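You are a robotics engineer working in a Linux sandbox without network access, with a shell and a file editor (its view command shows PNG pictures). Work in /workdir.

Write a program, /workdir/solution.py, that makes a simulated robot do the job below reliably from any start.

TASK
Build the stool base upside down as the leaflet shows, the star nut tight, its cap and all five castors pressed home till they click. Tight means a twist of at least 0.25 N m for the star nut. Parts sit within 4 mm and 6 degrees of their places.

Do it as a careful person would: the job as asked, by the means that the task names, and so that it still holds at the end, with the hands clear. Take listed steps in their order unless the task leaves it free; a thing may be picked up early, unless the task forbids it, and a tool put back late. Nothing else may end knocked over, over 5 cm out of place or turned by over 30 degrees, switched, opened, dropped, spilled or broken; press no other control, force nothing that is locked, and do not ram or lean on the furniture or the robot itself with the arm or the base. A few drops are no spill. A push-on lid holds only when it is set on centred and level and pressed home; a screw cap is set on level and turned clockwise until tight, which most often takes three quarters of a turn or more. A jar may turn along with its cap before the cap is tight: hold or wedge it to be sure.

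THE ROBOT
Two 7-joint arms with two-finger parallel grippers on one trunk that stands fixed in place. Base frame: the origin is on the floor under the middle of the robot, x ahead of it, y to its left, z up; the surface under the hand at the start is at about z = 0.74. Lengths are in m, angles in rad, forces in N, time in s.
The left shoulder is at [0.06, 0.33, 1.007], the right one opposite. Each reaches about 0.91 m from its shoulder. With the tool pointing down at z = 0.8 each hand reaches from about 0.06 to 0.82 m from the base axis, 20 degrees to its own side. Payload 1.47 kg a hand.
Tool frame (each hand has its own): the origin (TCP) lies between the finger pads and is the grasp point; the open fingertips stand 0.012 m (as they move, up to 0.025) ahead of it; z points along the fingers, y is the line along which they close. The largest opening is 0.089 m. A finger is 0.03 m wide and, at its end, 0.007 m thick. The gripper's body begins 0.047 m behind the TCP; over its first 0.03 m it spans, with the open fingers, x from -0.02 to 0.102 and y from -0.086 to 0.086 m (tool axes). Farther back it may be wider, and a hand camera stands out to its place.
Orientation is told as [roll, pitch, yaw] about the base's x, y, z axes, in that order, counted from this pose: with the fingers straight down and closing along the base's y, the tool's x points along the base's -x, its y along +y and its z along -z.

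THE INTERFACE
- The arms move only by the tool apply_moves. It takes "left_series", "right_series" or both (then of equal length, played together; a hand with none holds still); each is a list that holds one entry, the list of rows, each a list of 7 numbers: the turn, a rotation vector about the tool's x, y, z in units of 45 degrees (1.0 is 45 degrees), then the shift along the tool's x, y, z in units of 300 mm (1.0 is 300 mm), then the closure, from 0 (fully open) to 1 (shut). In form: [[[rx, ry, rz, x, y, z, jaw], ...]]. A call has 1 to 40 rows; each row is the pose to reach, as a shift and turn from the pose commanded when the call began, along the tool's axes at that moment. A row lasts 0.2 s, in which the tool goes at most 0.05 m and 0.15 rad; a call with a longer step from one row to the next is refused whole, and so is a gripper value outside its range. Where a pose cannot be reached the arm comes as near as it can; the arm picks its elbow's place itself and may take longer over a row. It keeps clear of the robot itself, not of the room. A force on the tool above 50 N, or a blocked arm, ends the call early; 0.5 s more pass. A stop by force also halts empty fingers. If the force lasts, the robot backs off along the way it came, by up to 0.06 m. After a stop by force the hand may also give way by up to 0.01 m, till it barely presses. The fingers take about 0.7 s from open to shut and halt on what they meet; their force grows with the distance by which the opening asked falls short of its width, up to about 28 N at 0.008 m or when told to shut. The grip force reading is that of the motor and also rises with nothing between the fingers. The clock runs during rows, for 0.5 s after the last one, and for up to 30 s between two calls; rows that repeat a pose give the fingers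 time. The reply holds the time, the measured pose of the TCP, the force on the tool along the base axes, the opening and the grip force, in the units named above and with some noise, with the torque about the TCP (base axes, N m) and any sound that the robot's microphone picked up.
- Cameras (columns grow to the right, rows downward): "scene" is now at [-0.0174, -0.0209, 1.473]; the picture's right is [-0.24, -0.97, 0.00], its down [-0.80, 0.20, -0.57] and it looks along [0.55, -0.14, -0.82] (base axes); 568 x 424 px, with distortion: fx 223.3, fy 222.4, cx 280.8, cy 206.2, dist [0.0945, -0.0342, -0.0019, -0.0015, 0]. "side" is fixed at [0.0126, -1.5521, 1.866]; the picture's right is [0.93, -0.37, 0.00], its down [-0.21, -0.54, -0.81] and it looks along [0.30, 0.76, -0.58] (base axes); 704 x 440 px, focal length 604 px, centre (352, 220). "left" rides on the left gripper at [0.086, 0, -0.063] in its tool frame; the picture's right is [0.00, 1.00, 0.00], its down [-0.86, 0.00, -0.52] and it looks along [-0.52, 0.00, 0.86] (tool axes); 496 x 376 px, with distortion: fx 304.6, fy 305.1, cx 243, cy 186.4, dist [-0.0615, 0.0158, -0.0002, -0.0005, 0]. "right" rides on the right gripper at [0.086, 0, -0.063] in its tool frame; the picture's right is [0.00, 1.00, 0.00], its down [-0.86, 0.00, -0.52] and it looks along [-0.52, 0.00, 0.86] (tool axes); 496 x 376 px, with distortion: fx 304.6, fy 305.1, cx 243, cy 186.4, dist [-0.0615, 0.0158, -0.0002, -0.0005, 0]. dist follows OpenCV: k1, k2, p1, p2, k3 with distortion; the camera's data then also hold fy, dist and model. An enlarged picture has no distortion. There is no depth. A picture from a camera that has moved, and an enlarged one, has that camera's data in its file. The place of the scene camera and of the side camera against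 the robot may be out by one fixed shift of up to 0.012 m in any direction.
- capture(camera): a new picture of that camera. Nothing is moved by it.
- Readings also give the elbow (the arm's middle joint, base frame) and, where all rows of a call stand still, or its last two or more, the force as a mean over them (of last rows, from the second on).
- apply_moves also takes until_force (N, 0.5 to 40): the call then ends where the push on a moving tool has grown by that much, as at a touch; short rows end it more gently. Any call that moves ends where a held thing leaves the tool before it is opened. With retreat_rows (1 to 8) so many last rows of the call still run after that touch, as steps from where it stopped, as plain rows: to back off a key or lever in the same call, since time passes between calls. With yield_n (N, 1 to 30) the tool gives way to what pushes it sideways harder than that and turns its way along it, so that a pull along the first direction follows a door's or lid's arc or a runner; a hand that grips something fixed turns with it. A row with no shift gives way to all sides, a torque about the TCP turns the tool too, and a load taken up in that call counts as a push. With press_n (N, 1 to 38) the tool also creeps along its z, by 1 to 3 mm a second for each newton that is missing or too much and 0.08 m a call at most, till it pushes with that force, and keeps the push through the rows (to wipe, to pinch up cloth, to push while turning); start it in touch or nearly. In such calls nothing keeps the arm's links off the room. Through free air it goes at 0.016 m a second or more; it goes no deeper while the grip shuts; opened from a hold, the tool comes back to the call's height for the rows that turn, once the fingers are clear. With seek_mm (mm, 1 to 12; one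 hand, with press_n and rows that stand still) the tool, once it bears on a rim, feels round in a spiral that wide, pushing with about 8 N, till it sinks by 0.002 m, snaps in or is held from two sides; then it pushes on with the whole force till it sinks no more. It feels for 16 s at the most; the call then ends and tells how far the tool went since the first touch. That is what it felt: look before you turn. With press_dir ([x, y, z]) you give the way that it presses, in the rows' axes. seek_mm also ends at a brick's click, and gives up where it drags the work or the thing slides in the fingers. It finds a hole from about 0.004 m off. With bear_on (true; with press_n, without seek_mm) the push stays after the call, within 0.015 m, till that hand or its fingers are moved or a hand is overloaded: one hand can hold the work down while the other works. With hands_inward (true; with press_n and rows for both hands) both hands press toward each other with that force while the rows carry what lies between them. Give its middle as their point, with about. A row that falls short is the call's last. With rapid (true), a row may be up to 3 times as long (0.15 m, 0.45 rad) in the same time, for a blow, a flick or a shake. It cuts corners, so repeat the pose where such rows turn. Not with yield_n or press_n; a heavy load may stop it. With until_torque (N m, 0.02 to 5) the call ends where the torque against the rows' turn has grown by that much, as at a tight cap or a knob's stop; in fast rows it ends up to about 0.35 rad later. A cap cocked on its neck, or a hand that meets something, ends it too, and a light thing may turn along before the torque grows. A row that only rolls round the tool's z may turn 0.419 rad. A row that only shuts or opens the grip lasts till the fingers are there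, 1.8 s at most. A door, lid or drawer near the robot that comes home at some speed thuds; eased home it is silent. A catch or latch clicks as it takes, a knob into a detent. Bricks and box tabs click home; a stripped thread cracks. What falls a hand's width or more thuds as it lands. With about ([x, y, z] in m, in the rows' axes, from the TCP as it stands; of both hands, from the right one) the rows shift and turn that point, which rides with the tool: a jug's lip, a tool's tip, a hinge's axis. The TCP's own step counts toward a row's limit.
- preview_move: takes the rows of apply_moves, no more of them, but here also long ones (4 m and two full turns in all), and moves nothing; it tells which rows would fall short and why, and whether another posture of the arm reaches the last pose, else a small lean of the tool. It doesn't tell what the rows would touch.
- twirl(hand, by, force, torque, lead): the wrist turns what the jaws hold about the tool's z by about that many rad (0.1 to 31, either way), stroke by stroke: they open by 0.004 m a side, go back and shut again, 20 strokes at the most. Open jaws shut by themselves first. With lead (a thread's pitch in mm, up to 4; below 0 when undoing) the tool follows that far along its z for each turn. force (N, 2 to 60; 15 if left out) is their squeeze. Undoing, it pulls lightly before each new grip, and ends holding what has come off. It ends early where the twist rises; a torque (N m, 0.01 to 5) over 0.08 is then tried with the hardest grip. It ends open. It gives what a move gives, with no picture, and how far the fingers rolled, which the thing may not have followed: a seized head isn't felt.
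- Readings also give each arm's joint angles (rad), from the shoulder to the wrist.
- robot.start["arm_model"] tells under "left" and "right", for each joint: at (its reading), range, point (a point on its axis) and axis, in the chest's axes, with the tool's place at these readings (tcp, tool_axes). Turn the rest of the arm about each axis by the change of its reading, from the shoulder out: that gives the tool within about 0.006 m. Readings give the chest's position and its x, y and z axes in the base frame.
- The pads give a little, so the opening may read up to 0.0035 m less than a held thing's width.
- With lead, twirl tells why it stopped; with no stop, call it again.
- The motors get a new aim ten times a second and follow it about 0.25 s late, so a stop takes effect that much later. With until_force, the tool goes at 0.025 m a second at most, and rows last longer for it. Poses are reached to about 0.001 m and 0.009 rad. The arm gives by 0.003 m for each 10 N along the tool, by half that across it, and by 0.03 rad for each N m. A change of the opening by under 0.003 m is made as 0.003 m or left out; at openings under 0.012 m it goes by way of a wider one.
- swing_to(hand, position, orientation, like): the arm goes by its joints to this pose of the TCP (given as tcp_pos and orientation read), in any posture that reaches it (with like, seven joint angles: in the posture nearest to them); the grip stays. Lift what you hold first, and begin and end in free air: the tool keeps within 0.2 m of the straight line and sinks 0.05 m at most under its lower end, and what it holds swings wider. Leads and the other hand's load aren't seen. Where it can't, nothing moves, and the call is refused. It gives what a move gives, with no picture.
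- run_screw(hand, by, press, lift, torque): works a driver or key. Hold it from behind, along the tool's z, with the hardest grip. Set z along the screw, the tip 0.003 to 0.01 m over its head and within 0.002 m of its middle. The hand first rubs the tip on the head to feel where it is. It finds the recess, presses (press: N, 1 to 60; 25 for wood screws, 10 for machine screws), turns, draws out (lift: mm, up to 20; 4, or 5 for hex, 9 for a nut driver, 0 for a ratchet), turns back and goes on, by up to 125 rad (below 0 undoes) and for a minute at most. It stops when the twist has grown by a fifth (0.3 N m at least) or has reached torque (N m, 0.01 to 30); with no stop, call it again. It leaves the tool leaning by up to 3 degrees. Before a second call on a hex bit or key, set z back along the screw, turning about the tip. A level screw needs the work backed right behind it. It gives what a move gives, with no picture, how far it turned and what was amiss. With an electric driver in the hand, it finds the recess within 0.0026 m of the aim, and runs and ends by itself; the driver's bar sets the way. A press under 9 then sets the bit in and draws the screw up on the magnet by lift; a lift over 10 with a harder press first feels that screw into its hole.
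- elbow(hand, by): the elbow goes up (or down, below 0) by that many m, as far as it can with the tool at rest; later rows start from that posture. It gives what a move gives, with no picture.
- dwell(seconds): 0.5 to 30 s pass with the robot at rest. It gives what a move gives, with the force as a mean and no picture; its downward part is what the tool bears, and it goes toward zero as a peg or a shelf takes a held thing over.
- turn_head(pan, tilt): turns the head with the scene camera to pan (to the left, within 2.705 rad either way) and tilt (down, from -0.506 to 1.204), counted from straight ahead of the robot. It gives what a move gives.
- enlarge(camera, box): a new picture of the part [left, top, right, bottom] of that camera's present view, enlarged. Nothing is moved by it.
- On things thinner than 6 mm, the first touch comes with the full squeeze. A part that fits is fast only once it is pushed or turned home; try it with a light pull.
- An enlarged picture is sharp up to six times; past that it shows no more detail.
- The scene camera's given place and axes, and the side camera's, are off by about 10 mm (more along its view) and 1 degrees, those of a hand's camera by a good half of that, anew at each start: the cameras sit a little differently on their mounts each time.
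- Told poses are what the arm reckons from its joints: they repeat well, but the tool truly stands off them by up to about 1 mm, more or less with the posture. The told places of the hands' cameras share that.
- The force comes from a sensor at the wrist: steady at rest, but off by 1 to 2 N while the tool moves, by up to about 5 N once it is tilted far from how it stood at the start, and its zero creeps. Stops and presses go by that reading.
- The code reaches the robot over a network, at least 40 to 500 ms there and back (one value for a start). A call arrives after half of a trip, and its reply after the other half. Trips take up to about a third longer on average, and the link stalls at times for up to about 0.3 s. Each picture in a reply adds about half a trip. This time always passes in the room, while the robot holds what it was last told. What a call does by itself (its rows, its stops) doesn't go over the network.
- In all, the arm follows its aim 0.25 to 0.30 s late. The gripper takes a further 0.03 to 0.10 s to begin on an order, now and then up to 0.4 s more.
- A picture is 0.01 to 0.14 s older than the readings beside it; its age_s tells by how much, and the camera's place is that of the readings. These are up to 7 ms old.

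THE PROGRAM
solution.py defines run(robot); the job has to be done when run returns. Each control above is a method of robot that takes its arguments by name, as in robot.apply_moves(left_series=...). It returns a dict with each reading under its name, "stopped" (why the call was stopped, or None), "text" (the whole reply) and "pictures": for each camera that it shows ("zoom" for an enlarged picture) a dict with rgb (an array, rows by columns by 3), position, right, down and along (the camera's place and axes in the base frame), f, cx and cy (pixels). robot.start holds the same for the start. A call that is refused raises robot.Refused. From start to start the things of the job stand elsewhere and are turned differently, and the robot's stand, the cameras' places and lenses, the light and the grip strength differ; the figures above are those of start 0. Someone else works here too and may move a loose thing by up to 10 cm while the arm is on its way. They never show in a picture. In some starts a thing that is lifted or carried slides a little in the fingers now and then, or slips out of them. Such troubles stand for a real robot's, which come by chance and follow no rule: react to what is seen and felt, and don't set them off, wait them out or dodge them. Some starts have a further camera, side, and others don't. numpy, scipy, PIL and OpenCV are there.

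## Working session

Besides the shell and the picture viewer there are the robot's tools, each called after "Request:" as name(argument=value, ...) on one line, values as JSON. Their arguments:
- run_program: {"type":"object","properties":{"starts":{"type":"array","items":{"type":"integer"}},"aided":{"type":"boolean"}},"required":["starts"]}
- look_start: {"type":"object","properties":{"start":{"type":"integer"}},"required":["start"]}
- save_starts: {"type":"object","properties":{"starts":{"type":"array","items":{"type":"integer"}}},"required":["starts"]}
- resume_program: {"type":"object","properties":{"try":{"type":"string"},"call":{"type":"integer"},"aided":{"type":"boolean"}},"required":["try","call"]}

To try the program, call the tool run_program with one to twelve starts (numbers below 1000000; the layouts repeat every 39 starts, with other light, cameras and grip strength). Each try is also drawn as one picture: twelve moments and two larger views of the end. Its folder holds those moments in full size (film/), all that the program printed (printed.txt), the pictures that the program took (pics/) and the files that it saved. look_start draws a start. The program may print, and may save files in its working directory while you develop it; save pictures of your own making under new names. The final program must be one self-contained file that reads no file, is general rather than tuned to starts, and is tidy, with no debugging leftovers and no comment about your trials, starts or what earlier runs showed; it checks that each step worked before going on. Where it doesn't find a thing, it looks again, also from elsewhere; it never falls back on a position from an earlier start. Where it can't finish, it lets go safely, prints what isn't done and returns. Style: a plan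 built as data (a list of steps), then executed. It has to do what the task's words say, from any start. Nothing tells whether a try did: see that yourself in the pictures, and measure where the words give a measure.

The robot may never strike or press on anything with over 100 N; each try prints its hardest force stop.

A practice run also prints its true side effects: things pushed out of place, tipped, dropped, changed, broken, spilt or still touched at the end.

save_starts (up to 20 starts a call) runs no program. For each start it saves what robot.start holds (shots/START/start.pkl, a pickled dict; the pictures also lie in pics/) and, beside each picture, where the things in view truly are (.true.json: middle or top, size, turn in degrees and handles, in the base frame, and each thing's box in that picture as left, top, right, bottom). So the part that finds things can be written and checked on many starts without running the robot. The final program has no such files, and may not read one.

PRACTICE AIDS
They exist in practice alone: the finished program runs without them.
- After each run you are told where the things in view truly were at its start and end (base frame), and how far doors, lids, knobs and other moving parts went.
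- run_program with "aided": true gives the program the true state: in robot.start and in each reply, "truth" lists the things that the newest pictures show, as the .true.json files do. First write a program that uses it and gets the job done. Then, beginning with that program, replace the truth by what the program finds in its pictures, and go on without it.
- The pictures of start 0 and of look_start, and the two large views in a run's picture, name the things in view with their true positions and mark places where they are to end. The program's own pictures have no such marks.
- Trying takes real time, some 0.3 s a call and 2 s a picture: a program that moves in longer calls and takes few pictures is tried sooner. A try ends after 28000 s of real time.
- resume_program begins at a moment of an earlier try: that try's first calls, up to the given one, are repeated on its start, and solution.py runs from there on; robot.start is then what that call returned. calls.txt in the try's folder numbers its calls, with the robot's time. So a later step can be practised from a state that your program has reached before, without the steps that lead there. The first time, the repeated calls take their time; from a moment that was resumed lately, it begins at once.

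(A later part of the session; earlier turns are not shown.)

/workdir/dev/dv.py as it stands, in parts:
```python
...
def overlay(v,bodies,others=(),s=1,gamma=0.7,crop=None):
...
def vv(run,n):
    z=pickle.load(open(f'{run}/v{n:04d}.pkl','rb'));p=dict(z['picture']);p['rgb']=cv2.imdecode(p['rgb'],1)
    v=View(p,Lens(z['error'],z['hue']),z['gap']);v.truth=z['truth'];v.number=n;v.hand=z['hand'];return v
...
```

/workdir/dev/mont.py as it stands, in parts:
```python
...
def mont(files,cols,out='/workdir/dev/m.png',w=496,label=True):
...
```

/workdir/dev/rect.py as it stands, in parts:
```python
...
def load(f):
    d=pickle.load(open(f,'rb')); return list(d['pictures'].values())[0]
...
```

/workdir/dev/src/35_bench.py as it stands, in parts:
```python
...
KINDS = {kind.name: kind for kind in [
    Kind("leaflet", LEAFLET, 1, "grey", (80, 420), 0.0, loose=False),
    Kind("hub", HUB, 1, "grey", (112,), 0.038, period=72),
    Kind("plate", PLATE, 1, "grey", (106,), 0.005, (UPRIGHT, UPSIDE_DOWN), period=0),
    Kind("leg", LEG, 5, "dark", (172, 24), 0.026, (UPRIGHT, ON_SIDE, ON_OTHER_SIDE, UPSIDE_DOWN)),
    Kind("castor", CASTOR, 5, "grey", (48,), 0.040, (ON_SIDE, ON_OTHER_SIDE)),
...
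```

```bash
cd /workdir/dev; cat build.py dv.py sh.py lg.py truth.py mont.py exp5.py t.py t2.py; ls ../runs; ls ../runs/013_start8 | head -30; ls ../shots/8 ../shots/8/pics
```

```text
import glob,sys,zlib,base64
s=''.join(open(f).read() for f in sorted(glob.glob('/workdir/dev/src/*.py')))
for f in sys.argv[1:]:
    if f.endswith('.pkl'): s+='\nSTATE="'+base64.b64encode(zlib.compress(open(f,'rb').read())).decode()+'"\n'
    else: s+='\n\n'+open(f).read()
open('/workdir/solution.py','w').write(s); compile(s,'s','exec')
import glob,pickle,time,os
for _f in sorted(glob.glob('/workdir/dev/src/*.py')): exec(compile(open(_f).read(),_f,'exec'))
from mont import mont
def pk(f,lens,gap=0.0889):
    z=pickle.load(open(f,'rb'));v=View(z['pictures']['zoom'],lens,gap);v.truth=z.get('truth',[]);return v
def overlay(v,bodies,others=(),s=1,gamma=0.7,crop=None):
    im=(255*(v.rgb[:,:,::-1]/255)**gamma).astype(np.uint8).copy()
    if s!=1: im=cv2.resize(im,None,fx=s,fy=s,interpolation=cv2.INTER_CUBIC)
    px=np.zeros((0,2))
    if bodies:
        _,px,_=visible_edges(v,bodies,others)
        for p in px: cv2.circle(im,tuple((((p+.5)*s-.5)*16).astype(int)),8,(0,255,0),-1,cv2.LINE_AA,4)
    if crop and len(px):
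        c=(px.min(0)+px.max(0))/2*s;r=max((px.max(0)-px.min(0))*[1,1.32])*s*crop/2
        im=cv2.getRectSubPix(im,(int(2*r),int(2*r/1.32)),tuple(map(float,c)))
    return im
def vv(run,n):
    z=pickle.load(open(f'{run}/v{n:04d}.pkl','rb'));p=dict(z['picture']);p['rgb']=cv2.imdecode(p['rgb'],1)
    v=View(p,Lens(z['error'],z['hue']),z['gap']);v.truth=z['truth'];v.number=n;v.hand=z['hand'];return v
def show(run,ns,cols=3,w=496,s=1,gamma=0.7,raw=False):
    ims=[]
    for n in ns:
        v=vv(run,n);bodies=[];others=[]
        for f in sorted(glob.glob(f'{run}/f{n:04d}_*.pkl')):
            z=pickle.load(open(f,'rb'));bodies+=[(KINDS[a].shape,p) for a,p in z['bodies']]
        im=overlay(v,[] if raw else bodies,s=s,gamma=gamma);cv2.putText(im,str(n),(3,14),0,0.5,(0,255,255),1);ims.append(im)
    mont(ims,cols,w=w)
import sys
from dv import *
run=sys.argv[1]
if not os.path.isdir(run): run=sorted(glob.glob(f'/workdir/runs/*{run}'))[-1]
ns=[int(a) for a in sys.argv[2:] if a.isdigit()]
o=dict(a.split('=') for a in sys.argv[2:] if '=' in a)
show(run,ns,cols=int(o.get('c',3)),w=int(o.get('w',496)),s=int(o.get('s',1)),raw='raw' in o,gamma=float(o.get('g',0.7)))
import sys,glob,re,os
run=sys.argv[1]
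if not os.path.isdir(run): run=sorted(glob.glob(f'/workdir/runs/*{run}'))[-1]
a=int(sys.argv[2]) if len(sys.argv)>2 else 0; b=int(sys.argv[3]) if len(sys.argv)>3 else 10**9
mode=sys.argv[4] if len(sys.argv)>4 else 'n'   # a: all calls, n: only notable calls
n=0
for l in open(run+'/log.txt'):
    l=l.rstrip(); m=re.match(r'\s+#(\d+)',l)
    if m: n=int(m.group(1))
    if not a<=n<=b: continue
    if m:
        if mode!='a' and not ('{' in l or 'stopped' in l or "['" in l or '["' in l): continue
        l=l.strip().replace('the force on the tool changed by as much as was asked; the commanded pose now lies on the row\'s line, as ','').replace(', ',' ')
        l=re.sub(r"'press_dir': \[.*?\]",'',l)
    print(re.sub(r' +',' ',l)[:int(os.environ.get('W',230))])
import json,glob,pickle
import numpy as np
def things(s):
    out=[]
    for f in glob.glob(f'/workdir/shots/{s}/pics/*.true.json'):
        for t in json.load(open(f))['things']:
            if not any(o['name']==t['name'] and o['centre']==t['centre'] for o in out): out.append(t)
    return out
import sys,cv2,numpy as np,os
def mont(files,cols,out='/workdir/dev/m.png',w=496,label=True):
    ims=[]
    for f in files:
        im=cv2.imread(f) if isinstance(f,str) else f
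        h=int(w*0.758)
        s=min(w/im.shape[1],h/im.shape[0]); im=cv2.resize(im,None,fx=s,fy=s,interpolation=cv2.INTER_AREA if s<1 else cv2.INTER_CUBIC)
        c=np.zeros((h,w,3),np.uint8); c[:min(h,im.shape[0]),:min(w,im.shape[1])]=im[:h,:w]
        if label and isinstance(f,str): cv2.putText(c,os.path.basename(f)[:-4],(3,12),0,0.45,(0,255,255),1)
        ims.append(c)
    while len(ims)%cols: ims.append(np.zeros_like(ims[0]))
    cv2.imwrite(out,np.vstack([np.hstack(ims[i:i+cols]) for i in range(0,len(ims),cols)]))
if __name__=='__main__': mont(sys.argv[3:],int(sys.argv[1]),w=int(sys.argv[2]))
def nut_test(job,arm,place):
    nut=arm.load
    def note(r): debug('short',job.shortfall(arm,place),'j7',arm.read('joint angles')[6],[k for k in r if not k.startswith(("left", "right"))])
    note(arm.press(5,4))
    for k in range(2):
        note(arm.move(arm.pose@turn(Z,0.7),press_n=5))
    job.look_at_load(arm); note({})
    arm.load=None; rel=nut.pose[2,3]-arm.pose[2,3]; hub=job.bench.hub.pose
    for k in range(22):
        r=arm.call('twirl',hand=arm.name,by=6.3,force=15,torque=0.35,lead=1.5)
        arm.jaw=1-arm.gap/WIDEST
        debug(r['text'].replace('\n',' | ')[-330:])
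        c=hub[:3,3].copy(); c[2]=arm.pose[2,3]+rel
        v=arm.look(c,0.04)
        gs=[shift(*c)@shift(z=dz*MM)@turn(Z,a*DEG) for a in range(0,72,12) for dz in (-3,0,3)]
        p,ag=best_of([fit(alone(NUT),g,[v],np.array([.5*MM,.5*MM,10*MM,.5*DEG,.5*DEG,20*DEG]),job.bench.bodies(nut)) for g in gs],alone(NUT),[v])
        debug_fit('nut',[v],[(NUT,p)])
        debug('nut z',p[2,3]-hub[2,3],'yaw',heading(p[:3,0])/DEG%72,ag,'rel',p[2,3]-arm.pose[2,3]-rel,'off',(p[:2,3]-arm.pose[:2,3])*1000)
        nut.pose=p
        if r['stopped'] or 'twist' in r['text']: break
        if abs(p[2,3]-arm.pose[2,3]-rel)>1.5*MM and ag>0.5: arm.glide(lifted(arm.pose,p[2,3]-arm.pose[2,3]-rel))
    arm.set_gap(0); arm.move(arm.pose@turn(Z,0.4),until_torque=0.4); arm.call('dwell',seconds=1)
from dv import *
run='/workdir/runs/010_start8'
def body(n,tag): 
    z=pickle.load(open(f'{run}/f{n:04d}_{tag}.pkl','rb')); return z['bodies'][0][1]
ims=[]
P=body(312,'exam');vs=[vv(run,308),vv(run,312)]
P,a=fit(alone(NUT),P,vs,LOOSE);print(a,P[:3,3],tilt_of(P)/DEG);ims+=[overlay(v,[(NUT,P)]) for v in vs]
z=pickle.load(open(f'{run}/f0294_base.pkl','rb'));bs=[(KINDS[a].shape,p) for a,p in z['bodies']]
H=bs[0][1];core=[(s,inv(H)@p) for s,p in bs if s is not LEG];legs=[b for b in bs if b[0] is LEG]
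v=vv(run,294);H2,a=fit(core,H,[v],SHIFTED,legs);print(a,difference(H,H2)*1000);ims.append(overlay(v,[(s,H2@p) for s,p in core],legs))
for n in (285,287,289):
    z=pickle.load(open(f'{run}/f{n:04d}_base.pkl','rb'));bs=[(KINDS[a].shape,p) for a,p in z['bodies']];ot=[(KINDS[a].shape,p) for a,p in z['others']]
    H=bs[0][1];legs=[b for b in bs if b[0] is LEG];v=vv(run,n)
    H2,a=fit(alone(HUB),H,[v],SHIFTED,legs+ot);print(n,a,H2[:3,3],difference(H,H2)*1000)
ims.append(overlay(v,[(HUB,H2)],legs+ot))
st=pickle.load(open(glob.glob(run+'/s0145*')[0],'rb'))
job=debug_restore(None,st);b=job.bench
ns=[int(os.path.basename(f)[1:5]) for f in sorted(glob.glob(run+'/v*.pkl'))];ns=[n for n in ns if n<=145][-8:]
views=[vv(run,n) for n in ns]
job.take_stock(views)
for t in b.all('leg')[1:3]:
    v=facing(views,t.middle)[0];ims.append(overlay(v,[t.body],s=3,crop=1.2))
mont(ims,3)
from dv import *
run='/workdir/runs/010_start8'
job=debug_restore(None,pickle.load(open(glob.glob(run+'/s0294_lay*')[0],'rb')));b=job.bench
for n in ('washer','nut','cap','castor'):
    for t in b.all(n):
        t0=time.time();r=job.plan_fitting(t)
        if r: debug(r[0].arm.name,carry(inv(r[0].grasp.tool),np.zeros(3)),lean_of(r[0].grasp.tool)/DEG,lean_of(t.pose@r[0].grasp.tool)/DEG,r[0].grasp.opening,time.time()-t0)
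002_start1
004_start2
005_start2
006_start5
007_start0
007_start10
007_start14
007_start16
007_start2
007_start6
008_start8
009_start8
010_start8
011_start8
012_start47
013_start8
calls.txt
f0003_cal.pkl
f0005_cal.pkl
f0016_cal.pkl
f0018_cal.pkl
f0020_cal.pkl
f0022_cal.pkl
f0024_cal.pkl
f0026_cal.pkl
f0028_cal.pkl
f0031_cal.pkl
f0033_cal.pkl
f0035_cal.pkl
f0037_cal.pkl
f0039_cal.pkl
f0041_hover.pkl
f0046_load.pkl
f0050_load.pkl
f0057_exam.pkl
f0059_exam.pkl
f0063_hover.pkl
f0068_load.pkl
f0072_base.pkl
f0072_load.pkl
f0074_base.pkl
f0074_load.pkl
f0076_base.pkl
f0076_load.pkl
f0081_leg.pkl
f0086_hover.pkl
../shots/8:
pics
start.pkl

../shots/8/pics:
000_left.json
000_left.png
000_left.true.json
000_right.json
000_right.png
000_right.true.json
000_scene.json
000_scene.png
000_scene.true.json
000_side.json
000_side.png
000_side.true.json
```

```bash
cd /workdir/dev; ls ../runs/013_start8 | grep -v "^[vf][0-9]"; ls ../runs/013_start8/film; W=200 python3 lg.py 013_start8 245 420 | tail -120
```

```text
calls.txt
film
film.png
log.txt
pics
printed.txt
s0039_set_the_hub_wher.pkl
s0059_drop_the_five_le.pkl
s0078_leg_in.pkl
s0081_drop_the_five_le.pkl
s0081_leg_done.pkl
s0105_leg_in.pkl
s0108_drop_the_five_le.pkl
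s0108_leg_done.pkl
s0131_leg_in.pkl
s0134_drop_the_five_le.pkl
s0134_leg_done.pkl
s0156_leg_in.pkl
s0159_drop_the_five_le.pkl
s0159_leg_done.pkl
s0182_leg_in.pkl
s0185_lay_the_clamp_pl.pkl
s0185_leg_done.pkl
s0214_plate_in.pkl
s0217_lay_the_washer_o.pkl
s0217_plate_done.pkl
s0249_washer_in.pkl
s0252_screw_on_the_sta.pkl
s0252_washer_done.pkl
s0282_nut_in.pkl
s0348_press_on_the_cap.pkl
s0375_cap_in.pkl
s0398_press_on_the_cap.pkl
solution.py
00_0s.png
01_46s.png
02_74s.png
03_133s.png
04_170s.png
05_249s.png
06_312s.png
07_431s.png
08_533s.png
09_848s.png
10_1050s.png
11_1201s.png
line up [0.81 0.29 6.14] [-0.17 -0.19 -0. ]
load [ 0.01 -0. 0.02 0.01 -1.25 -0.85] 0.6924
core [-0.19 -0.02 0.11 -0.01 0.04 5.9 ] 0.639
line up [-0.56 0.14 0.24] [ 0.07 0.22 -0. ]
load [-0.03 0.02 0.02 -0.24 -1.39 -0.84] 0.6773
core [ 0.09 -0.05 0.13 -0.02 0.03 2.84] 0.646
line up [ 0.35 -0.84 -0.9 ] [ 0.15 0.18 -0. ]
#281 t=535.8 l apply {'until_force': 4} [0.5403 0.0495 0.8274] F [0.2 -0.3 0.9] M [0.05 0.1 -0.03] gap 0.042 27.7 stopped in row 11 (left hand): far along as the tool got
short 0.008855
STATE 282 nut_in real 686
#283 t=538.2 l apply {'press_n': 5 } [0.5404 0.0495 0.8273] F [-1.2 0.8 4.0] M [0.05 0.13 -0.02] gap 0.042 28
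short 0.00923 j7 -1.351 ['stopped', 'text', 't', 'chest position', 'chest axes', 'head pan, tilt', 'pictures']
#284 t=540.5 l apply {'press_n': 5} [0.5406 0.0493 0.8271] F [-1.8 0.4 5.5] M [0.27 0.25 0.03] gap 0.042 27.9
short 0.009228 j7 -1.988 ['stopped', 'text', 't', 'chest position', 'chest axes', 'head pan, tilt', 'pictures']
#285 t=542.9 l apply {'press_n': 5} [0.5406 0.0491 0.8269] F [-1.4 -1.0 4.6] M [0.31 0.09 0.01] gap 0.042 28
short 0.009223 j7 -2.63 ['stopped', 'text', 't', 'chest position', 'chest axes', 'head pan, tilt', 'pictures']
load [ -0.08 -0.23 -0.36 -13.62 11.5 0.73] 0.6737
short 0.00892 j7 -2.63 []
#287 t=571.3 l twirl {'by': 6.3 'force': 15 'torque': 0.35 'lead': 1.5} [0.5407 0.0481 0.8264] F [0.1 -0.1 0.2] M [0.01 0.01 -0.02] gap 0.0616 0 ['fingers rolled: 6.301' 'strokes: 3']
r_gap: 0.0493 | right_grip_force: 0.0 | right_joint angles: [-0.639, -0.831, -0.216, 2.532, 0.009, 1.124, -0.513] | right_elbow: [-0.0931, -0.2309, 1.242] | chest position: [-0.0, -0.0, 1.0068] | ches
nut z 0.06043 yaw 11.97 0.7275 rel -0.0008991 off [-0.9713 0.8973]
#289 t=600.6 l twirl {'by': 6.3 'force': 15 'torque': 0.35 'lead': 1.5} [0.5408 0.0485 0.8244] F [0.1 0.4 0.2] M [-0.06 0.01 -0.01] gap 0.0616 0.1 ['fingers rolled: 6.301' 'strokes: 3']
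r_gap: 0.0493 | right_grip_force: 0.0 | right_joint angles: [-0.639, -0.831, -0.216, 2.532, 0.009, 1.124, -0.513] | right_elbow: [-0.0931, -0.2309, 1.242] | chest position: [-0.0, -0.0, 1.0068] | ches
nut z 0.05898 yaw 10.96 0.7372 rel -0.0005098 off [-1.0362 0.2232]
#291 t=629.8 l twirl {'by': 6.3 'force': 15 'torque': 0.35 'lead': 1.5} [0.5405 0.0484 0.8242] F [0.2 0.3 0.1] M [-0.07 0.04 -0.01] gap 0.0616 0 ['fingers rolled: 6.301' 'strokes: 3']
r_gap: 0.0493 | right_grip_force: 0.0 | right_joint angles: [-0.639, -0.831, -0.216, 2.532, 0.009, 1.124, -0.513] | right_elbow: [-0.0931, -0.2309, 1.242] | chest position: [-0.0, -0.0, 1.0068] | ches
nut z 0.05762 yaw 10.37 0.7469 rel -0.00184 off [-0.5206 0.2618]
#294 t=660.2 l twirl {'by': 6.3 'force': 15 'torque': 0.35 'lead': 1.5} [0.5408 0.0495 0.8208] F [-0.1 0.2 -0.2] M [-0.05 -0.01 -0.01] gap 0.0616 0.1 ['fingers rolled: 6.301' 'strokes: 3']
r_gap: 0.0493 | right_grip_force: 0.1 | right_joint angles: [-0.639, -0.831, -0.216, 2.532, 0.009, 1.124, -0.513] | right_elbow: [-0.0931, -0.2309, 1.242] | chest position: [-0.0, -0.0, 1.0068] | ches
nut z 0.05587 yaw 8.946 0.7494 rel -8.705e-05 off [-0.9134 -0.6593]
#296 t=689.4 l twirl {'by': 6.3 'force': 15 'torque': 0.35 'lead': 1.5} [0.5399 0.0497 0.8207] F [0.4 0.4 0.1] M [-0.08 0.07 -0.01] gap 0.0616 0 ['fingers rolled: 6.301' 'strokes: 3']
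r_gap: 0.0493 | right_grip_force: 0.1 | right_joint angles: [-0.637, -0.831, -0.216, 2.532, 0.009, 1.124, -0.511] | right_elbow: [-0.0931, -0.2309, 1.242] | chest position: [-0.0, -0.0, 1.0068] | ches
nut z 0.0546 yaw 8.103 0.753 rel -0.0009825 off [ 0.3691 -0.1523]
#298 t=729.6 l twirl {'by': 6.3 'force': 15 'torque': 0.35 'lead': 1.5} [0.5402 0.0491 0.8195] F [0.2 0.1 -0.1] M [-0.03 0.04 -0.02] gap 0.0616 0.1 ['heard: thud thud' 'fingers rolled: 6.301' 'strokes
t_grip_force: 0.1 | right_joint angles: [-0.637, -0.831, -0.216, 2.532, 0.009, 1.124, -0.511] | right_elbow: [-0.0931, -0.2309, 1.242] | chest position: [-0.0, -0.0, 1.0068] | chest axes: [[1.0, 0.0, 
nut z 0.05308 yaw 40.61 0.6892 rel -0.001398 off [-0.1914 0.2517]
#300 t=759.2 l twirl {'by': 6.3 'force': 15 'torque': 0.35 'lead': 1.5} [0.5407 0.0493 0.8189] F [0.2 0.4 -0.3] M [-0.08 0.04 -0.03] gap 0.0619 0.1 ['fingers rolled: 6.301' 'strokes: 3']
r_gap: 0.0493 | right_grip_force: 0.0 | right_joint angles: [-0.637, -0.831, -0.216, 2.532, 0.009, 1.124, -0.511] | right_elbow: [-0.0931, -0.2309, 1.242] | chest position: [-0.0, -0.0, 1.0068] | ches
nut z 0.05434 yaw 57.6 0.7179 rel 0.000304 off [2.681 0.1631]
#302 t=789.5 l twirl {'by': 6.3 'force': 15 'torque': 0.35 'lead': 1.5} [0.5409 0.0492 0.8191] F [0.0 0.3 0.0] M [-0.07 0.01 -0.02] gap 0.0599 0 ['fingers rolled: 6.301' 'strokes: 3']
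r_gap: 0.0493 | right_grip_force: 0.1 | right_joint angles: [-0.637, -0.831, -0.216, 2.532, 0.009, 1.124, -0.511] | right_elbow: [-0.0931, -0.2309, 1.242] | chest position: [-0.0, -0.0, 1.0068] | ches
nut z 0.05435 yaw 60.09 0.7153 rel 0.0004209 off [ 2.5509 -1.0547]
#304 t=818.5 l twirl {'by': 6.3 'force': 15 'torque': 0.35 'lead': 1.5} [0.5411 0.0474 0.8192] F [0.1 0.4 -0.2] M [-0.09 0.02 -0.02] gap 0.0599 0.1 ['fingers rolled: 6.301' 'strokes: 3']
r_gap: 0.0493 | right_grip_force: 0.0 | right_joint angles: [-0.637, -0.831, -0.218, 2.532, 0.009, 1.124, -0.511] | right_elbow: [-0.0931, -0.2309, 1.242] | chest position: [-0.0, -0.0, 1.0068] | ches
nut z 0.05401 yaw 60.47 0.7626 rel -0.0001657 off [ 2.0461 -0.1608]
#306 t=847.6 l twirl {'by': 6.3 'force': 15 'torque': 0.35 'lead': 1.5} [0.5413 0.0481 0.8188] F [0.4 0.4 -0.4] M [-0.08 0.06 -0.02] gap 0.0599 0 ['fingers rolled: 6.301' 'strokes: 3']
r_gap: 0.0493 | right_grip_force: 0.0 | right_joint angles: [-0.637, -0.831, -0.218, 2.532, 0.009, 1.124, -0.511] | right_elbow: [-0.0931, -0.2309, 1.242] | chest position: [-0.0, -0.0, 1.0068] | ches
nut z 0.05501 yaw 59.72 0.6882 rel 0.001173 off [ 2.4009 -0.9498]
#308 t=876.6 l twirl {'by': 6.3 'force': 15 'torque': 0.35 'lead': 1.5} [0.5429 0.0474 0.8195] F [0.2 0.5 -0.2] M [-0.1 0.05 -0.03] gap 0.0591 0.1 ['fingers rolled: 6.301' 'strokes: 3']
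r_gap: 0.0493 | right_grip_force: 0.0 | right_joint angles: [-0.637, -0.831, -0.218, 2.532, 0.007, 1.124, -0.511] | right_elbow: [-0.0931, -0.2309, 1.242] | chest position: [-0.0, -0.0, 1.0068] | ches
nut z 0.05606 yaw 59.04 0.5397 rel 0.001865 off [ 0.6904 -0.0819]
#311 t=918.1 l twirl {'by': 6.3 'force': 15 'torque': 0.35 'lead': 1.5} [0.5382 0.0477 0.8228] F [0.6 0.6 0.2] M [-0.1 0.1 -0.02] gap 0.0605 0 ['fingers rolled: 6.301' 'strokes: 5']
r_gap: 0.0493 | right_grip_force: 0.0 | right_joint angles: [-0.637, -0.831, -0.218, 2.532, 0.007, 1.124, -0.511] | right_elbow: [-0.0931, -0.2309, 1.242] | chest position: [-0.0, -0.0, 1.0068] | ches
nut z 0.05369 yaw 23.04 0.7473 rel -0.004161 off [ 2.4457 -1.7769]
#314 t=949.5 l twirl {'by': 6.3 'force': 15 'torque': 0.35 'lead': 1.5} [0.5365 0.0478 0.8191] F [0.1 0.3 -0.2] M [-0.08 0.03 -0.03] gap 0.0599 0 ['fingers rolled: 6.301' 'strokes: 3']
r_gap: 0.0493 | right_grip_force: 0.0 | right_joint angles: [-0.637, -0.831, -0.218, 2.532, 0.007, 1.124, -0.511] | right_elbow: [-0.0931, -0.2309, 1.242] | chest position: [-0.0, -0.0, 1.0068] | ches
nut z 0.05322 yaw 22.66 0.727 rel -0.0007172 off [ 3.5331 -0.5402]
#316 t=980.1 l twirl {'by': 6.3 'force': 15 'torque': 0.35 'lead': 1.5} [0.5362 0.0481 0.8204] F [-0.1 0.3 -0.2] M [-0.05 -0.01 -0.02] gap 0.0591 0.1 ['fingers rolled: 6.301' 'strokes: 3']
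r_gap: 0.0493 | right_grip_force: 0.2 | right_joint angles: [-0.635, -0.831, -0.218, 2.532, 0.007, 1.124, -0.511] | right_elbow: [-0.0931, -0.2309, 1.242] | chest position: [-0.0, -0.0, 1.0068] | ches
nut z 0.05339 yaw 22.2 0.7294 rel -0.002037 off [ 3.9871 -1.3 ]
#319 t=1012.5 l twirl {'by': 6.3 'force': 15 'torque': 0.35 'lead': 1.5} [0.5332 0.0484 0.8183] F [-0.2 0.0 0.1] M [-0.02 -0.01 -0.02] gap 0.0599 0 ['fingers rolled: 6.301' 'strokes: 3']
r_gap: 0.0493 | right_grip_force: 0.0 | right_joint angles: [-0.635, -0.831, -0.218, 2.532, 0.007, 1.124, -0.511] | right_elbow: [-0.0931, -0.2309, 1.242] | chest position: [-0.0, -0.0, 1.0068] | ches
nut z 0.05334 yaw 21.82 0.7045 rel -6.918e-05 off [ 5.9285 -2.0573]
#321 t=1050.0 l twirl {'by': 6.3 'force': 15 'torque': 0.35 'lead': 1.5} [0.5333 0.0494 0.8195] F [0.3 0.2 -0.1] M [-0.06 0.04 -0.02] gap 0.0599 0 the twist at the wrist rose to the torque asked for [
.635, -0.831, -0.218, 2.532, 0.007, 1.124, -0.511] | right_elbow: [-0.0931, -0.2309, 1.242] | chest position: [-0.0, -0.0, 1.0068] | chest axes: [[1.0, 0.0, 0.0], [0.0, 1.0, 0.0], [0.0, 0.0, 1.0]] | h
nut z 0.05616 yaw 66.98 0.2921 rel 0.001613 off [ 7.3638 -0.2253]
#324 t=1054.6 l apply {'until_torque': 0.4} [0.5328 0.049 0.8196] F [-1.7 0.2 0.6] M [0.07 0.33 0.08] gap 0.04 27.7
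#325 t=1056.6 l dwell {'seconds': 1} [0.5329 0.049 0.8196] F [-2.4 0.0 0.3] M [0.04 0.26 0.03] gap 0.04 26.8
core [-2.48 0.89 -0.02 0.04 0.03 3.6 ] 0.1335
TROUBLE screw on the star nut the base is not where it was seen
resurvey [-9.2 4.9 0.1 -0.1 -0.3 54.5] 0.4748
found castor [ 0.4827 -0.4358 0.7636] 1.11 90
found castor [ 0.6993 -0.1395 0.7636] 1.03 90
found castor [ 0.7581 -0.0568 0.7636] 0.91 90
found castor [ 0.7587 -0.1122 0.7636] 0.86 90
found castor [0.8715 0.6619 0.7635] 0.54 90
found castor [0.8246 0.6464 0.7635] 0.54 90
found castor [0.5576 0.6631 0.7635] 0.53 90
found cap [0.7587 0.1305 0.7459] 1.4 0
found block [ 0.498 -0.278 0.7539] 0.86 0
found peg board [0.748 0.434 0.7439] 0.96 0
STATE 348 press_on_the_cap real 1788
plan cap [0.7587 0.1305 0.7459] None
examine cap [0.7584 0.1302 0.7459] 0 0.5725
 leaning [0.7589 0.1305 0.7451] 4 0.64
plan cap [0.7589 0.1305 0.7451] 2.505
pick cap left cost 2.505 lean 4.437 0 open 0.032 [0. 0. 0.0285]
hover [-0.06 -0.18 -0.08 -0.06 -0.02 -0.77] 0.6638
#362 t=1141.0 l apply {'until_force': 6} [0.7563 0.1297 0.7677] F [-0.4 0.2 -0.1] M [-0.05 -0.05 -0.01] gap 0.0316 0
load [ -0.75 -0.09 2.49 3.78 -84.09 1.38] 0.6951
load [-1.25 -0.05 -0.12 2.3 48.95 0.82] 0.6755
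core [ 0.61 -0.07 -0.09 0.01 -0.1 2.27] 0.576
line up [ 0.26 0.46 12.16] [ 2.31 -1.87 0. ]
load [-0.22 0.02 0.07 1.93 6.08 0.51] 0.6525
core [-0.15 -0.33 -0.01 0.05 -0.11 -6.05] 0.6147
line up [ 0.72 -0.27 5.96] [0.12 0.1 0. ]
load [ 0.19 0.1 -0.08 2.25 -4.4 0.66] 0.6506
core [ 0.15 0.27 -0.11 0.02 -0.11 -3.53] 0.6107
line up [-0.22 -0.35 0.04] [0.02 0.34 0. ]
#374 t=1159.1 l apply {'until_force': 4} [0.5313 0.0534 0.842] F [0.5 -1.4 0.4] M [-0.09 -0.04 -0.03] gap 0.0176 27.8 stopped in row 7 (left hand): far along as the tool got
short 0.003971
STATE 375 cap_in real 1860
#376 t=1163.8 l apply {'press_n': 28 } [0.5323 0.0516 0.8333] F [-8.9 2.4 27.1] M [-0.11 0.27 -0.04] gap 0.0176 28.2 ['heard: snap']
, 2.536, 0.005, 1.119, -0.511] | right_elbow: [-0.0941, -0.2311, 1.242] | left joints allow a turn about the tool's z of: [6.283, -1.047] | chest position: [-0.0006, -0.0, 1.0069] | chest axes: [[1.0,
short -0.004713
load [7.19 0.39 0.21 1.74 3.21 0.3 ] 0.6605
short -0.004858
TROUBLE press on the cap the left hand did not get where it was sent (None)
resurvey [ 0.1 0.7 0. -0. -0.2 6.5] 0.4138
found castor [ 0.4822 -0.4355 0.7636] 1.17 90
found castor [ 0.6995 -0.1394 0.7636] 1.14 90
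found castor [ 0.7586 -0.0563 0.7636] 0.95 90
found castor [ 0.7592 -0.1122 0.7636] 0.93 90
found castor [0.8422 0.6731 0.7635] 0.57 90
found castor [0.4379 0.6734 0.7635] 0.53 90
found castor [0.6094 0.6742 0.7635] 0.38 90
found block [ 0.5 -0.276 0.7539] 0.96 0
found peg board [0.75 0.434 0.7439] 0.97 0
STATE 398 press_on_the_cap real 1923
TROUBLE press on the cap no cap was found
```

View /workdir/start0/pics/000_scene.png

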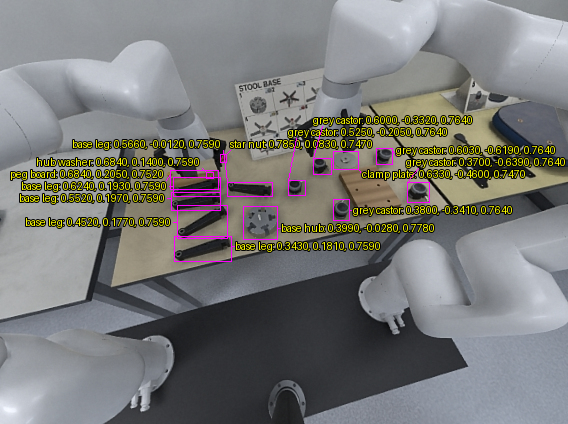

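```bash
cd /workdir/dev; W=260 python3 lg.py 013_start8 372 382 a; sed -n 372,382p ../runs/013_start8/calls.txt | cut -c1-400; grep -n "left joints allow" ../runs/013_start8/log.txt | head -3 | cut -c1-600
```

```text
#372 t=1155.8 l apply [0.531 0.0543 0.8488] F [-0.4 0.0 -0.2] M [-0.02 -0.06 -0.03] gap 0.0176 27.6
#373 look l [-0.1 -0.1 0.2 2.4 0.8 0.3]
load [ 0.19 0.1 -0.08 2.25 -4.4 0.66] 0.6506
core [ 0.15 0.27 -0.11 0.02 -0.11 -3.53] 0.6107
line up [-0.22 -0.35 0.04] [0.02 0.34 0. ]
#374 t=1159.1 l apply {'until_force': 4} [0.5313 0.0534 0.842] F [0.5 -1.4 0.4] M [-0.09 -0.04 -0.03] gap 0.0176 27.8 stopped in row 7 (left hand): far along as the tool got
short 0.003971
#375 look l [-0.2 1. 0.1 -0.2 0.5 0.2]
STATE 375 cap_in real 1860
#376 t=1163.8 l apply {'press_n': 28 } [0.5323 0.0516 0.8333] F [-8.9 2.4 27.1] M [-0.11 0.27 -0.04] gap 0.0176 28.2 ['heard: snap']
, 2.536, 0.005, 1.119, -0.511] | right_elbow: [-0.0941, -0.2311, 1.242] | left joints allow a turn about the tool's z of: [6.283, -1.047] | chest position: [-0.0006, -0.0, 1.0069] | chest axes: [[1.0, 0.0, 0.0007], [0.0, 1.0, 0.0], [-0.0007, 0.0, 1.0]] | head 
short -0.004713
#377 look l [-0.4 1. 0. -0.2 -0.3 0.7]
load [7.19 0.39 0.21 1.74 3.21 0.3 ] 0.6605
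short -0.004858
#378 t=1166.5 l apply [0.5333 0.0518 0.8333] F [-0.2 0.0 -0.1] M [-0.02 -0.01 -0.02] gap 0.0269 0
#379 t=1168.2 l apply [0.5304 0.0538 0.8661] F [-0.4 0.0 -0.2] M [-0.02 -0.05 -0.03] gap 0.0269 0.1
TROUBLE press on the cap the left hand did not get where it was sent (None)
#380 t=1170.5 l apply [0.5311 0.0543 0.9267] F [0.0 0.2 -0.2] M [-0.04 0.01 -0.03] gap 0.0269 0.1
#381 t=1172.2 l apply [0.531 0.0543 0.9264] F [-0.3 0.2 -0.3] M [-0.04 -0.03 -0.03] gap 0.0888 0
#382 t=1175.3 l swing [0.3747 0.1602 1.0642] F [-0.4 0.0 0.1] M [-0.01 -0.05 -0.02] gap 0.0888 0
372 1155.8 s apply_moves
373 1156.2 s enlarge
374 1159.1 s apply_moves
375 1159.4 s enlarge
376 1163.8 s apply_moves
377 1164.1 s enlarge
378 1166.5 s apply_moves
379 1168.2 s apply_moves
380 1170.5 s apply_moves
381 1172.2 s apply_moves
382 1175.3 s swing_to
653:, 2.536, 0.005, 1.119, -0.511] | right_elbow: [-0.0941, -0.2311, 1.242] | left joints allow a turn about the tool's z of: [6.283, -1.047] | chest position: [-0.0006, -0.0, 1.0069] | chest axes: [[1.0, 0.0, 0.0007], [0.0, 1.0, 0.0], [-0.0007, 0.0, 1.0]] | head pan, tilt: [-0.014, 0.918] | heard: snap ['stopped', 'text', 't', 'chest position', 'chest axes', 'head pan, tilt', 'heard', 'pictures']
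```

View /workdir/runs/013_start8/film.png

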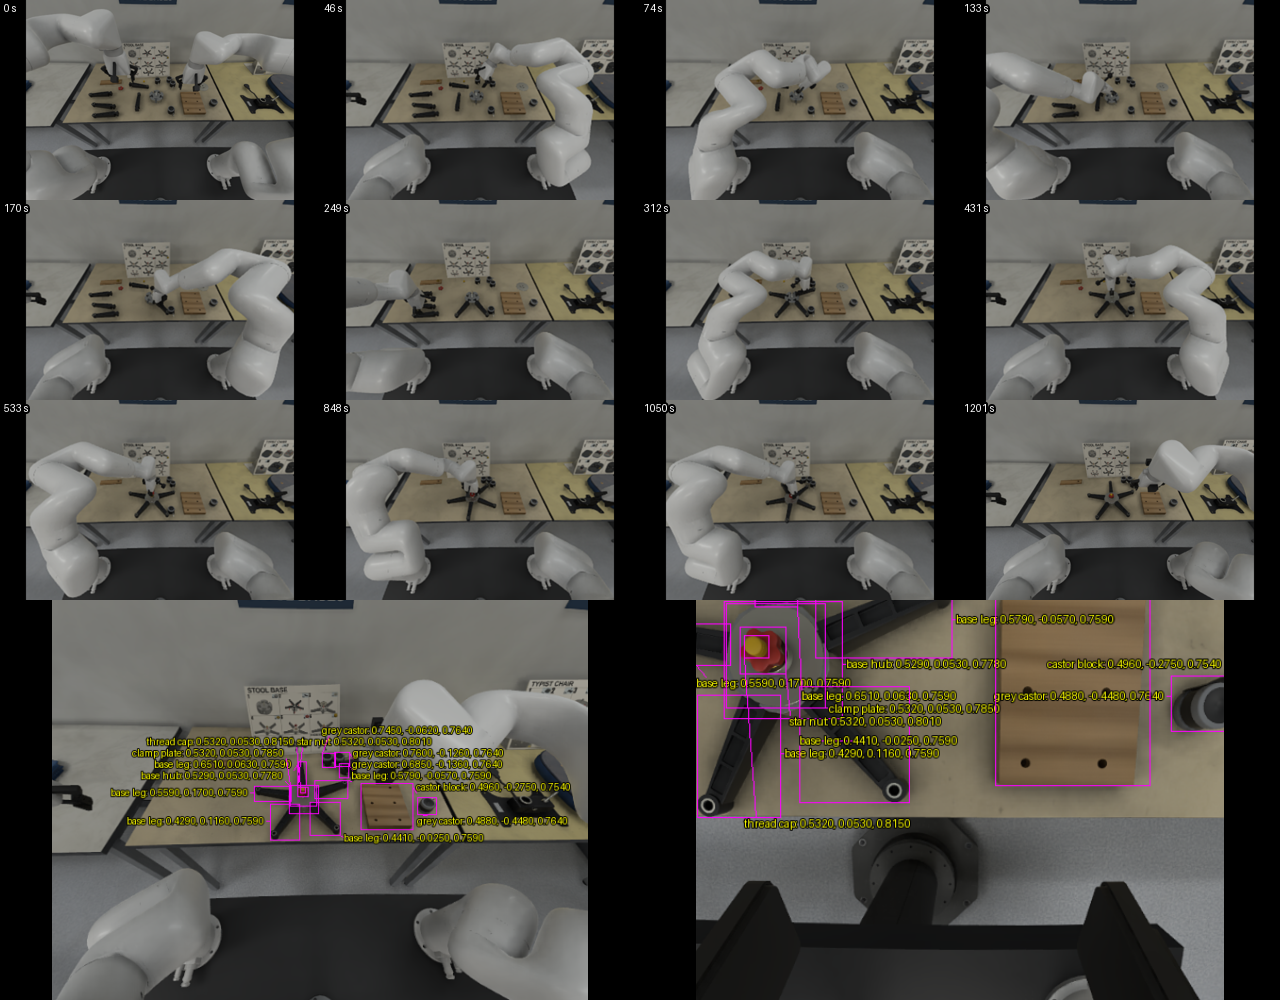

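```bash
cd /workdir/dev; grep -n -B7 -A3 "left the tool" ../runs/012_start47/log.txt | cut -c1-220 | sed 's/  */ /g'; ls ../runs/005_start2 | head -50
```

```text
104-hover [-0.18 1.44 0.32 -0.02 -0.25 -0.03] 0.7604
105- #64 t=133.8 r apply [0.4953, 0.1625, 0.829] F [0.1, 0.3, 0.4] M [-0.05, 0.0, -0.01] gap 0.0444 0.1 
106- #65 t=136.9 r apply {'until_force': 6} [0.4955, 0.1626, 0.7793] F [0.1, 0.3, 0.3] M [-0.04, 0.0, -0.01] gap 0.0444 0.1 
107- #66 t=138.4 r apply [0.4955, 0.1625, 0.7793] F [0.2, 0.1, 0.4] M [0.01, -0.08, 0.0] gap 0.0299 28 
108- #67 t=140.3 r apply [0.4951, 0.1623, 0.8144] F [0.1, 0.2, -0.8] M [-0.02, 0.01, -0.01] gap 0.0299 28.1 
109- #68 look r [-0. -0.7 0.5 -0.6 2.9 -6.1]
110-load [ 0.66 0.44 -0.38 4.65 -5.21 5.01] 0.6682
111: #69 t=141.9 r apply [0.4948, 0.1619, 0.8837] F [0.1, 0.4, 0.2] M [-0.06, 0.01, 0.0] gap 0 21.2 stopped in row 3 (right hand): the held thing left the tool; the commanded pose is now the measured one 
112:TROUBLE drop the five legs into the hub the right hand did not get where it was sent (stopped in row 3 (right hand): the held thing left the tool; the commanded pose is now the measured one)
113- #70 t=144.0 r apply [0.4945, 0.1617, 0.9443] F [0.3, 0.4, 0.3] M [-0.05, 0.04, -0.01] gap 0 21.5 
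114- #71 t=147.0 r swing [0.2793, -0.5603, 1.0601] F [0.3, 0.3, 0.7] M [-0.04, 0.07, -0.03] gap 0 21.6 
115- #72 t=150.0 l swing [0.3652, 0.0798, 1.0528] F [-0.3, 0.3, -0.3] M [-0.02, 0.01, -0.02] gap 0.0889 0.1 
--
251-hover [-0.36 0.18 0.29 -0. 0.02 -0.29] 0.7803
252- #142 t=264.1 l apply [0.3915, 0.3682, 0.8295] F [0.0, 0.0, 0.1] M [0.01, 0.01, 0.0] gap 0.044 0 
253- #143 t=267.1 l apply {'until_force': 6} [0.3921, 0.3685, 0.7796] F [-0.1, 0.2, 0.3] M [-0.02, 0.0, 0.0] gap 0.044 0 
254- #144 t=268.4 l apply [0.3921, 0.3685, 0.7797] F [0.0, 0.0, 0.4] M [-0.13, -0.01, 0.0] gap 0.0299 27.2 
255- #145 t=270.3 l apply [0.3921, 0.3677, 0.8148] F [0.1, -0.1, -1.2] M [0.01, 0.03, 0.0] gap 0.0299 27.8 
256- #146 look l [-0. -0.6 0.1 4.4 3.1 4.9]
257-load [ 0.53 0.28 -0.46 0.46 -5.08 -10.82] 0.7652
258: #147 t=272.0 l apply [0.3922, 0.3675, 0.8842] F [0.0, -0.1, -0.1] M [0.03, 0.02, 0.0] gap 0 20.8 stopped in row 3 (left hand): the held thing left the tool; the commanded pose is now the measured one 
259:TROUBLE drop the five legs into the hub the left hand did not get where it was sent (stopped in row 3 (left hand): the held thing left the tool; the commanded pose is now the measured one)
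260- #148 t=274.0 l apply [0.392, 0.3678, 0.9447] F [-0.1, 0.2, -0.1] M [-0.02, 0.0, -0.02] gap 0 21.5 ['heard: thud, thud']
261- #149 t=275.7 l apply [0.392, 0.3679, 0.9446] F [-0.1, 0.2, -0.1] M [-0.02, 0.0, -0.02] gap 0.0889 0 
262- #150 t=279.2 l swing [0.3755, 0.16, 1.0637] F [0.1, 0.0, -0.2] M [0.03, 0.05, 0.01] gap 0.0889 0.1 
calls.txt
cap0.pkl
cap0_zoom.png
cap1.pkl
cap1_zoom.png
cas0.pkl
cas0_zoom.png
cas1.pkl
cas1_zoom.png
cas2.pkl
cas2_zoom.png
cas3.pkl
cas3_zoom.png
cas4.pkl
cas4_zoom.png
film
film.png
hub0.pkl
hub0_zoom.png
hub1.pkl
hub1_zoom.png
hub2.pkl
hub2_zoom.png
hub3.pkl
hub3_zoom.png
hub4.pkl
hub4_zoom.png
leaf0.pkl
leaf0_zoom.png
leg0.pkl
leg0_zoom.png
leg1.pkl
leg1_zoom.png
leg2.pkl
leg2_zoom.png
leg3.pkl
leg3_zoom.png
legS0.pkl
legS0_zoom.png
legS1.pkl
legS1_zoom.png
legS2.pkl
legS2_zoom.png
legT0.pkl
legT0_zoom.png
legT1.pkl
legT1_zoom.png
legT2.pkl
legT2_zoom.png
legT3.pkl
```

```bash
cd /workdir/dev; python3 mont.py 3 440 ../runs/005_start2/cas[0-4]_zoom.png ../runs/005_start2/legS1_zoom.png
```

```text
(no output)
```

View /workdir/dev/m.png

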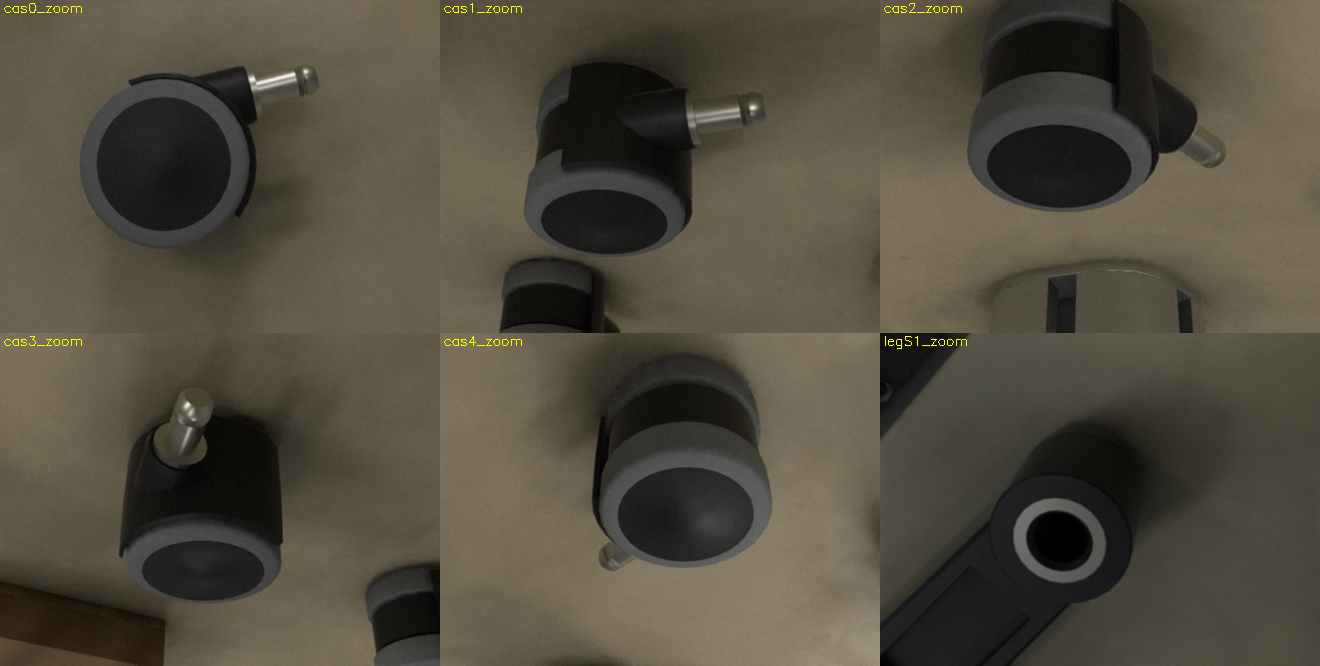

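```bash
cd /workdir/dev; ls ../runs/013_start8/f03[4-9]*; cat > t.py <<'E'
from dv import *
run='/workdir/runs/013_start8'
ims=[]
for f in sorted(glob.glob(run+'/f03[5-7]*')):
    z=pickle.load(open(f,'rb'))
    b=[(KINDS[a].shape,p) for a,p in z['bodies'] if a=='cap']
    if not b: continue
    v=vv(run,z['view']); ims.append(overlay(v,b,s=3,crop=1.8))
mont(ims[:8],4,w=330)
E
python3 t.py
```

```text
../runs/013_start8/f0352_exam.pkl
../runs/013_start8/f0356_exam.pkl
../runs/013_start8/f0360_hover.pkl
../runs/013_start8/f0365_load.pkl
../runs/013_start8/f0369_base.pkl
../runs/013_start8/f0369_load.pkl
../runs/013_start8/f0371_base.pkl
../runs/013_start8/f0371_load.pkl
../runs/013_start8/f0373_base.pkl
../runs/013_start8/f0373_load.pkl
../runs/013_start8/f0377_load.pkl
```

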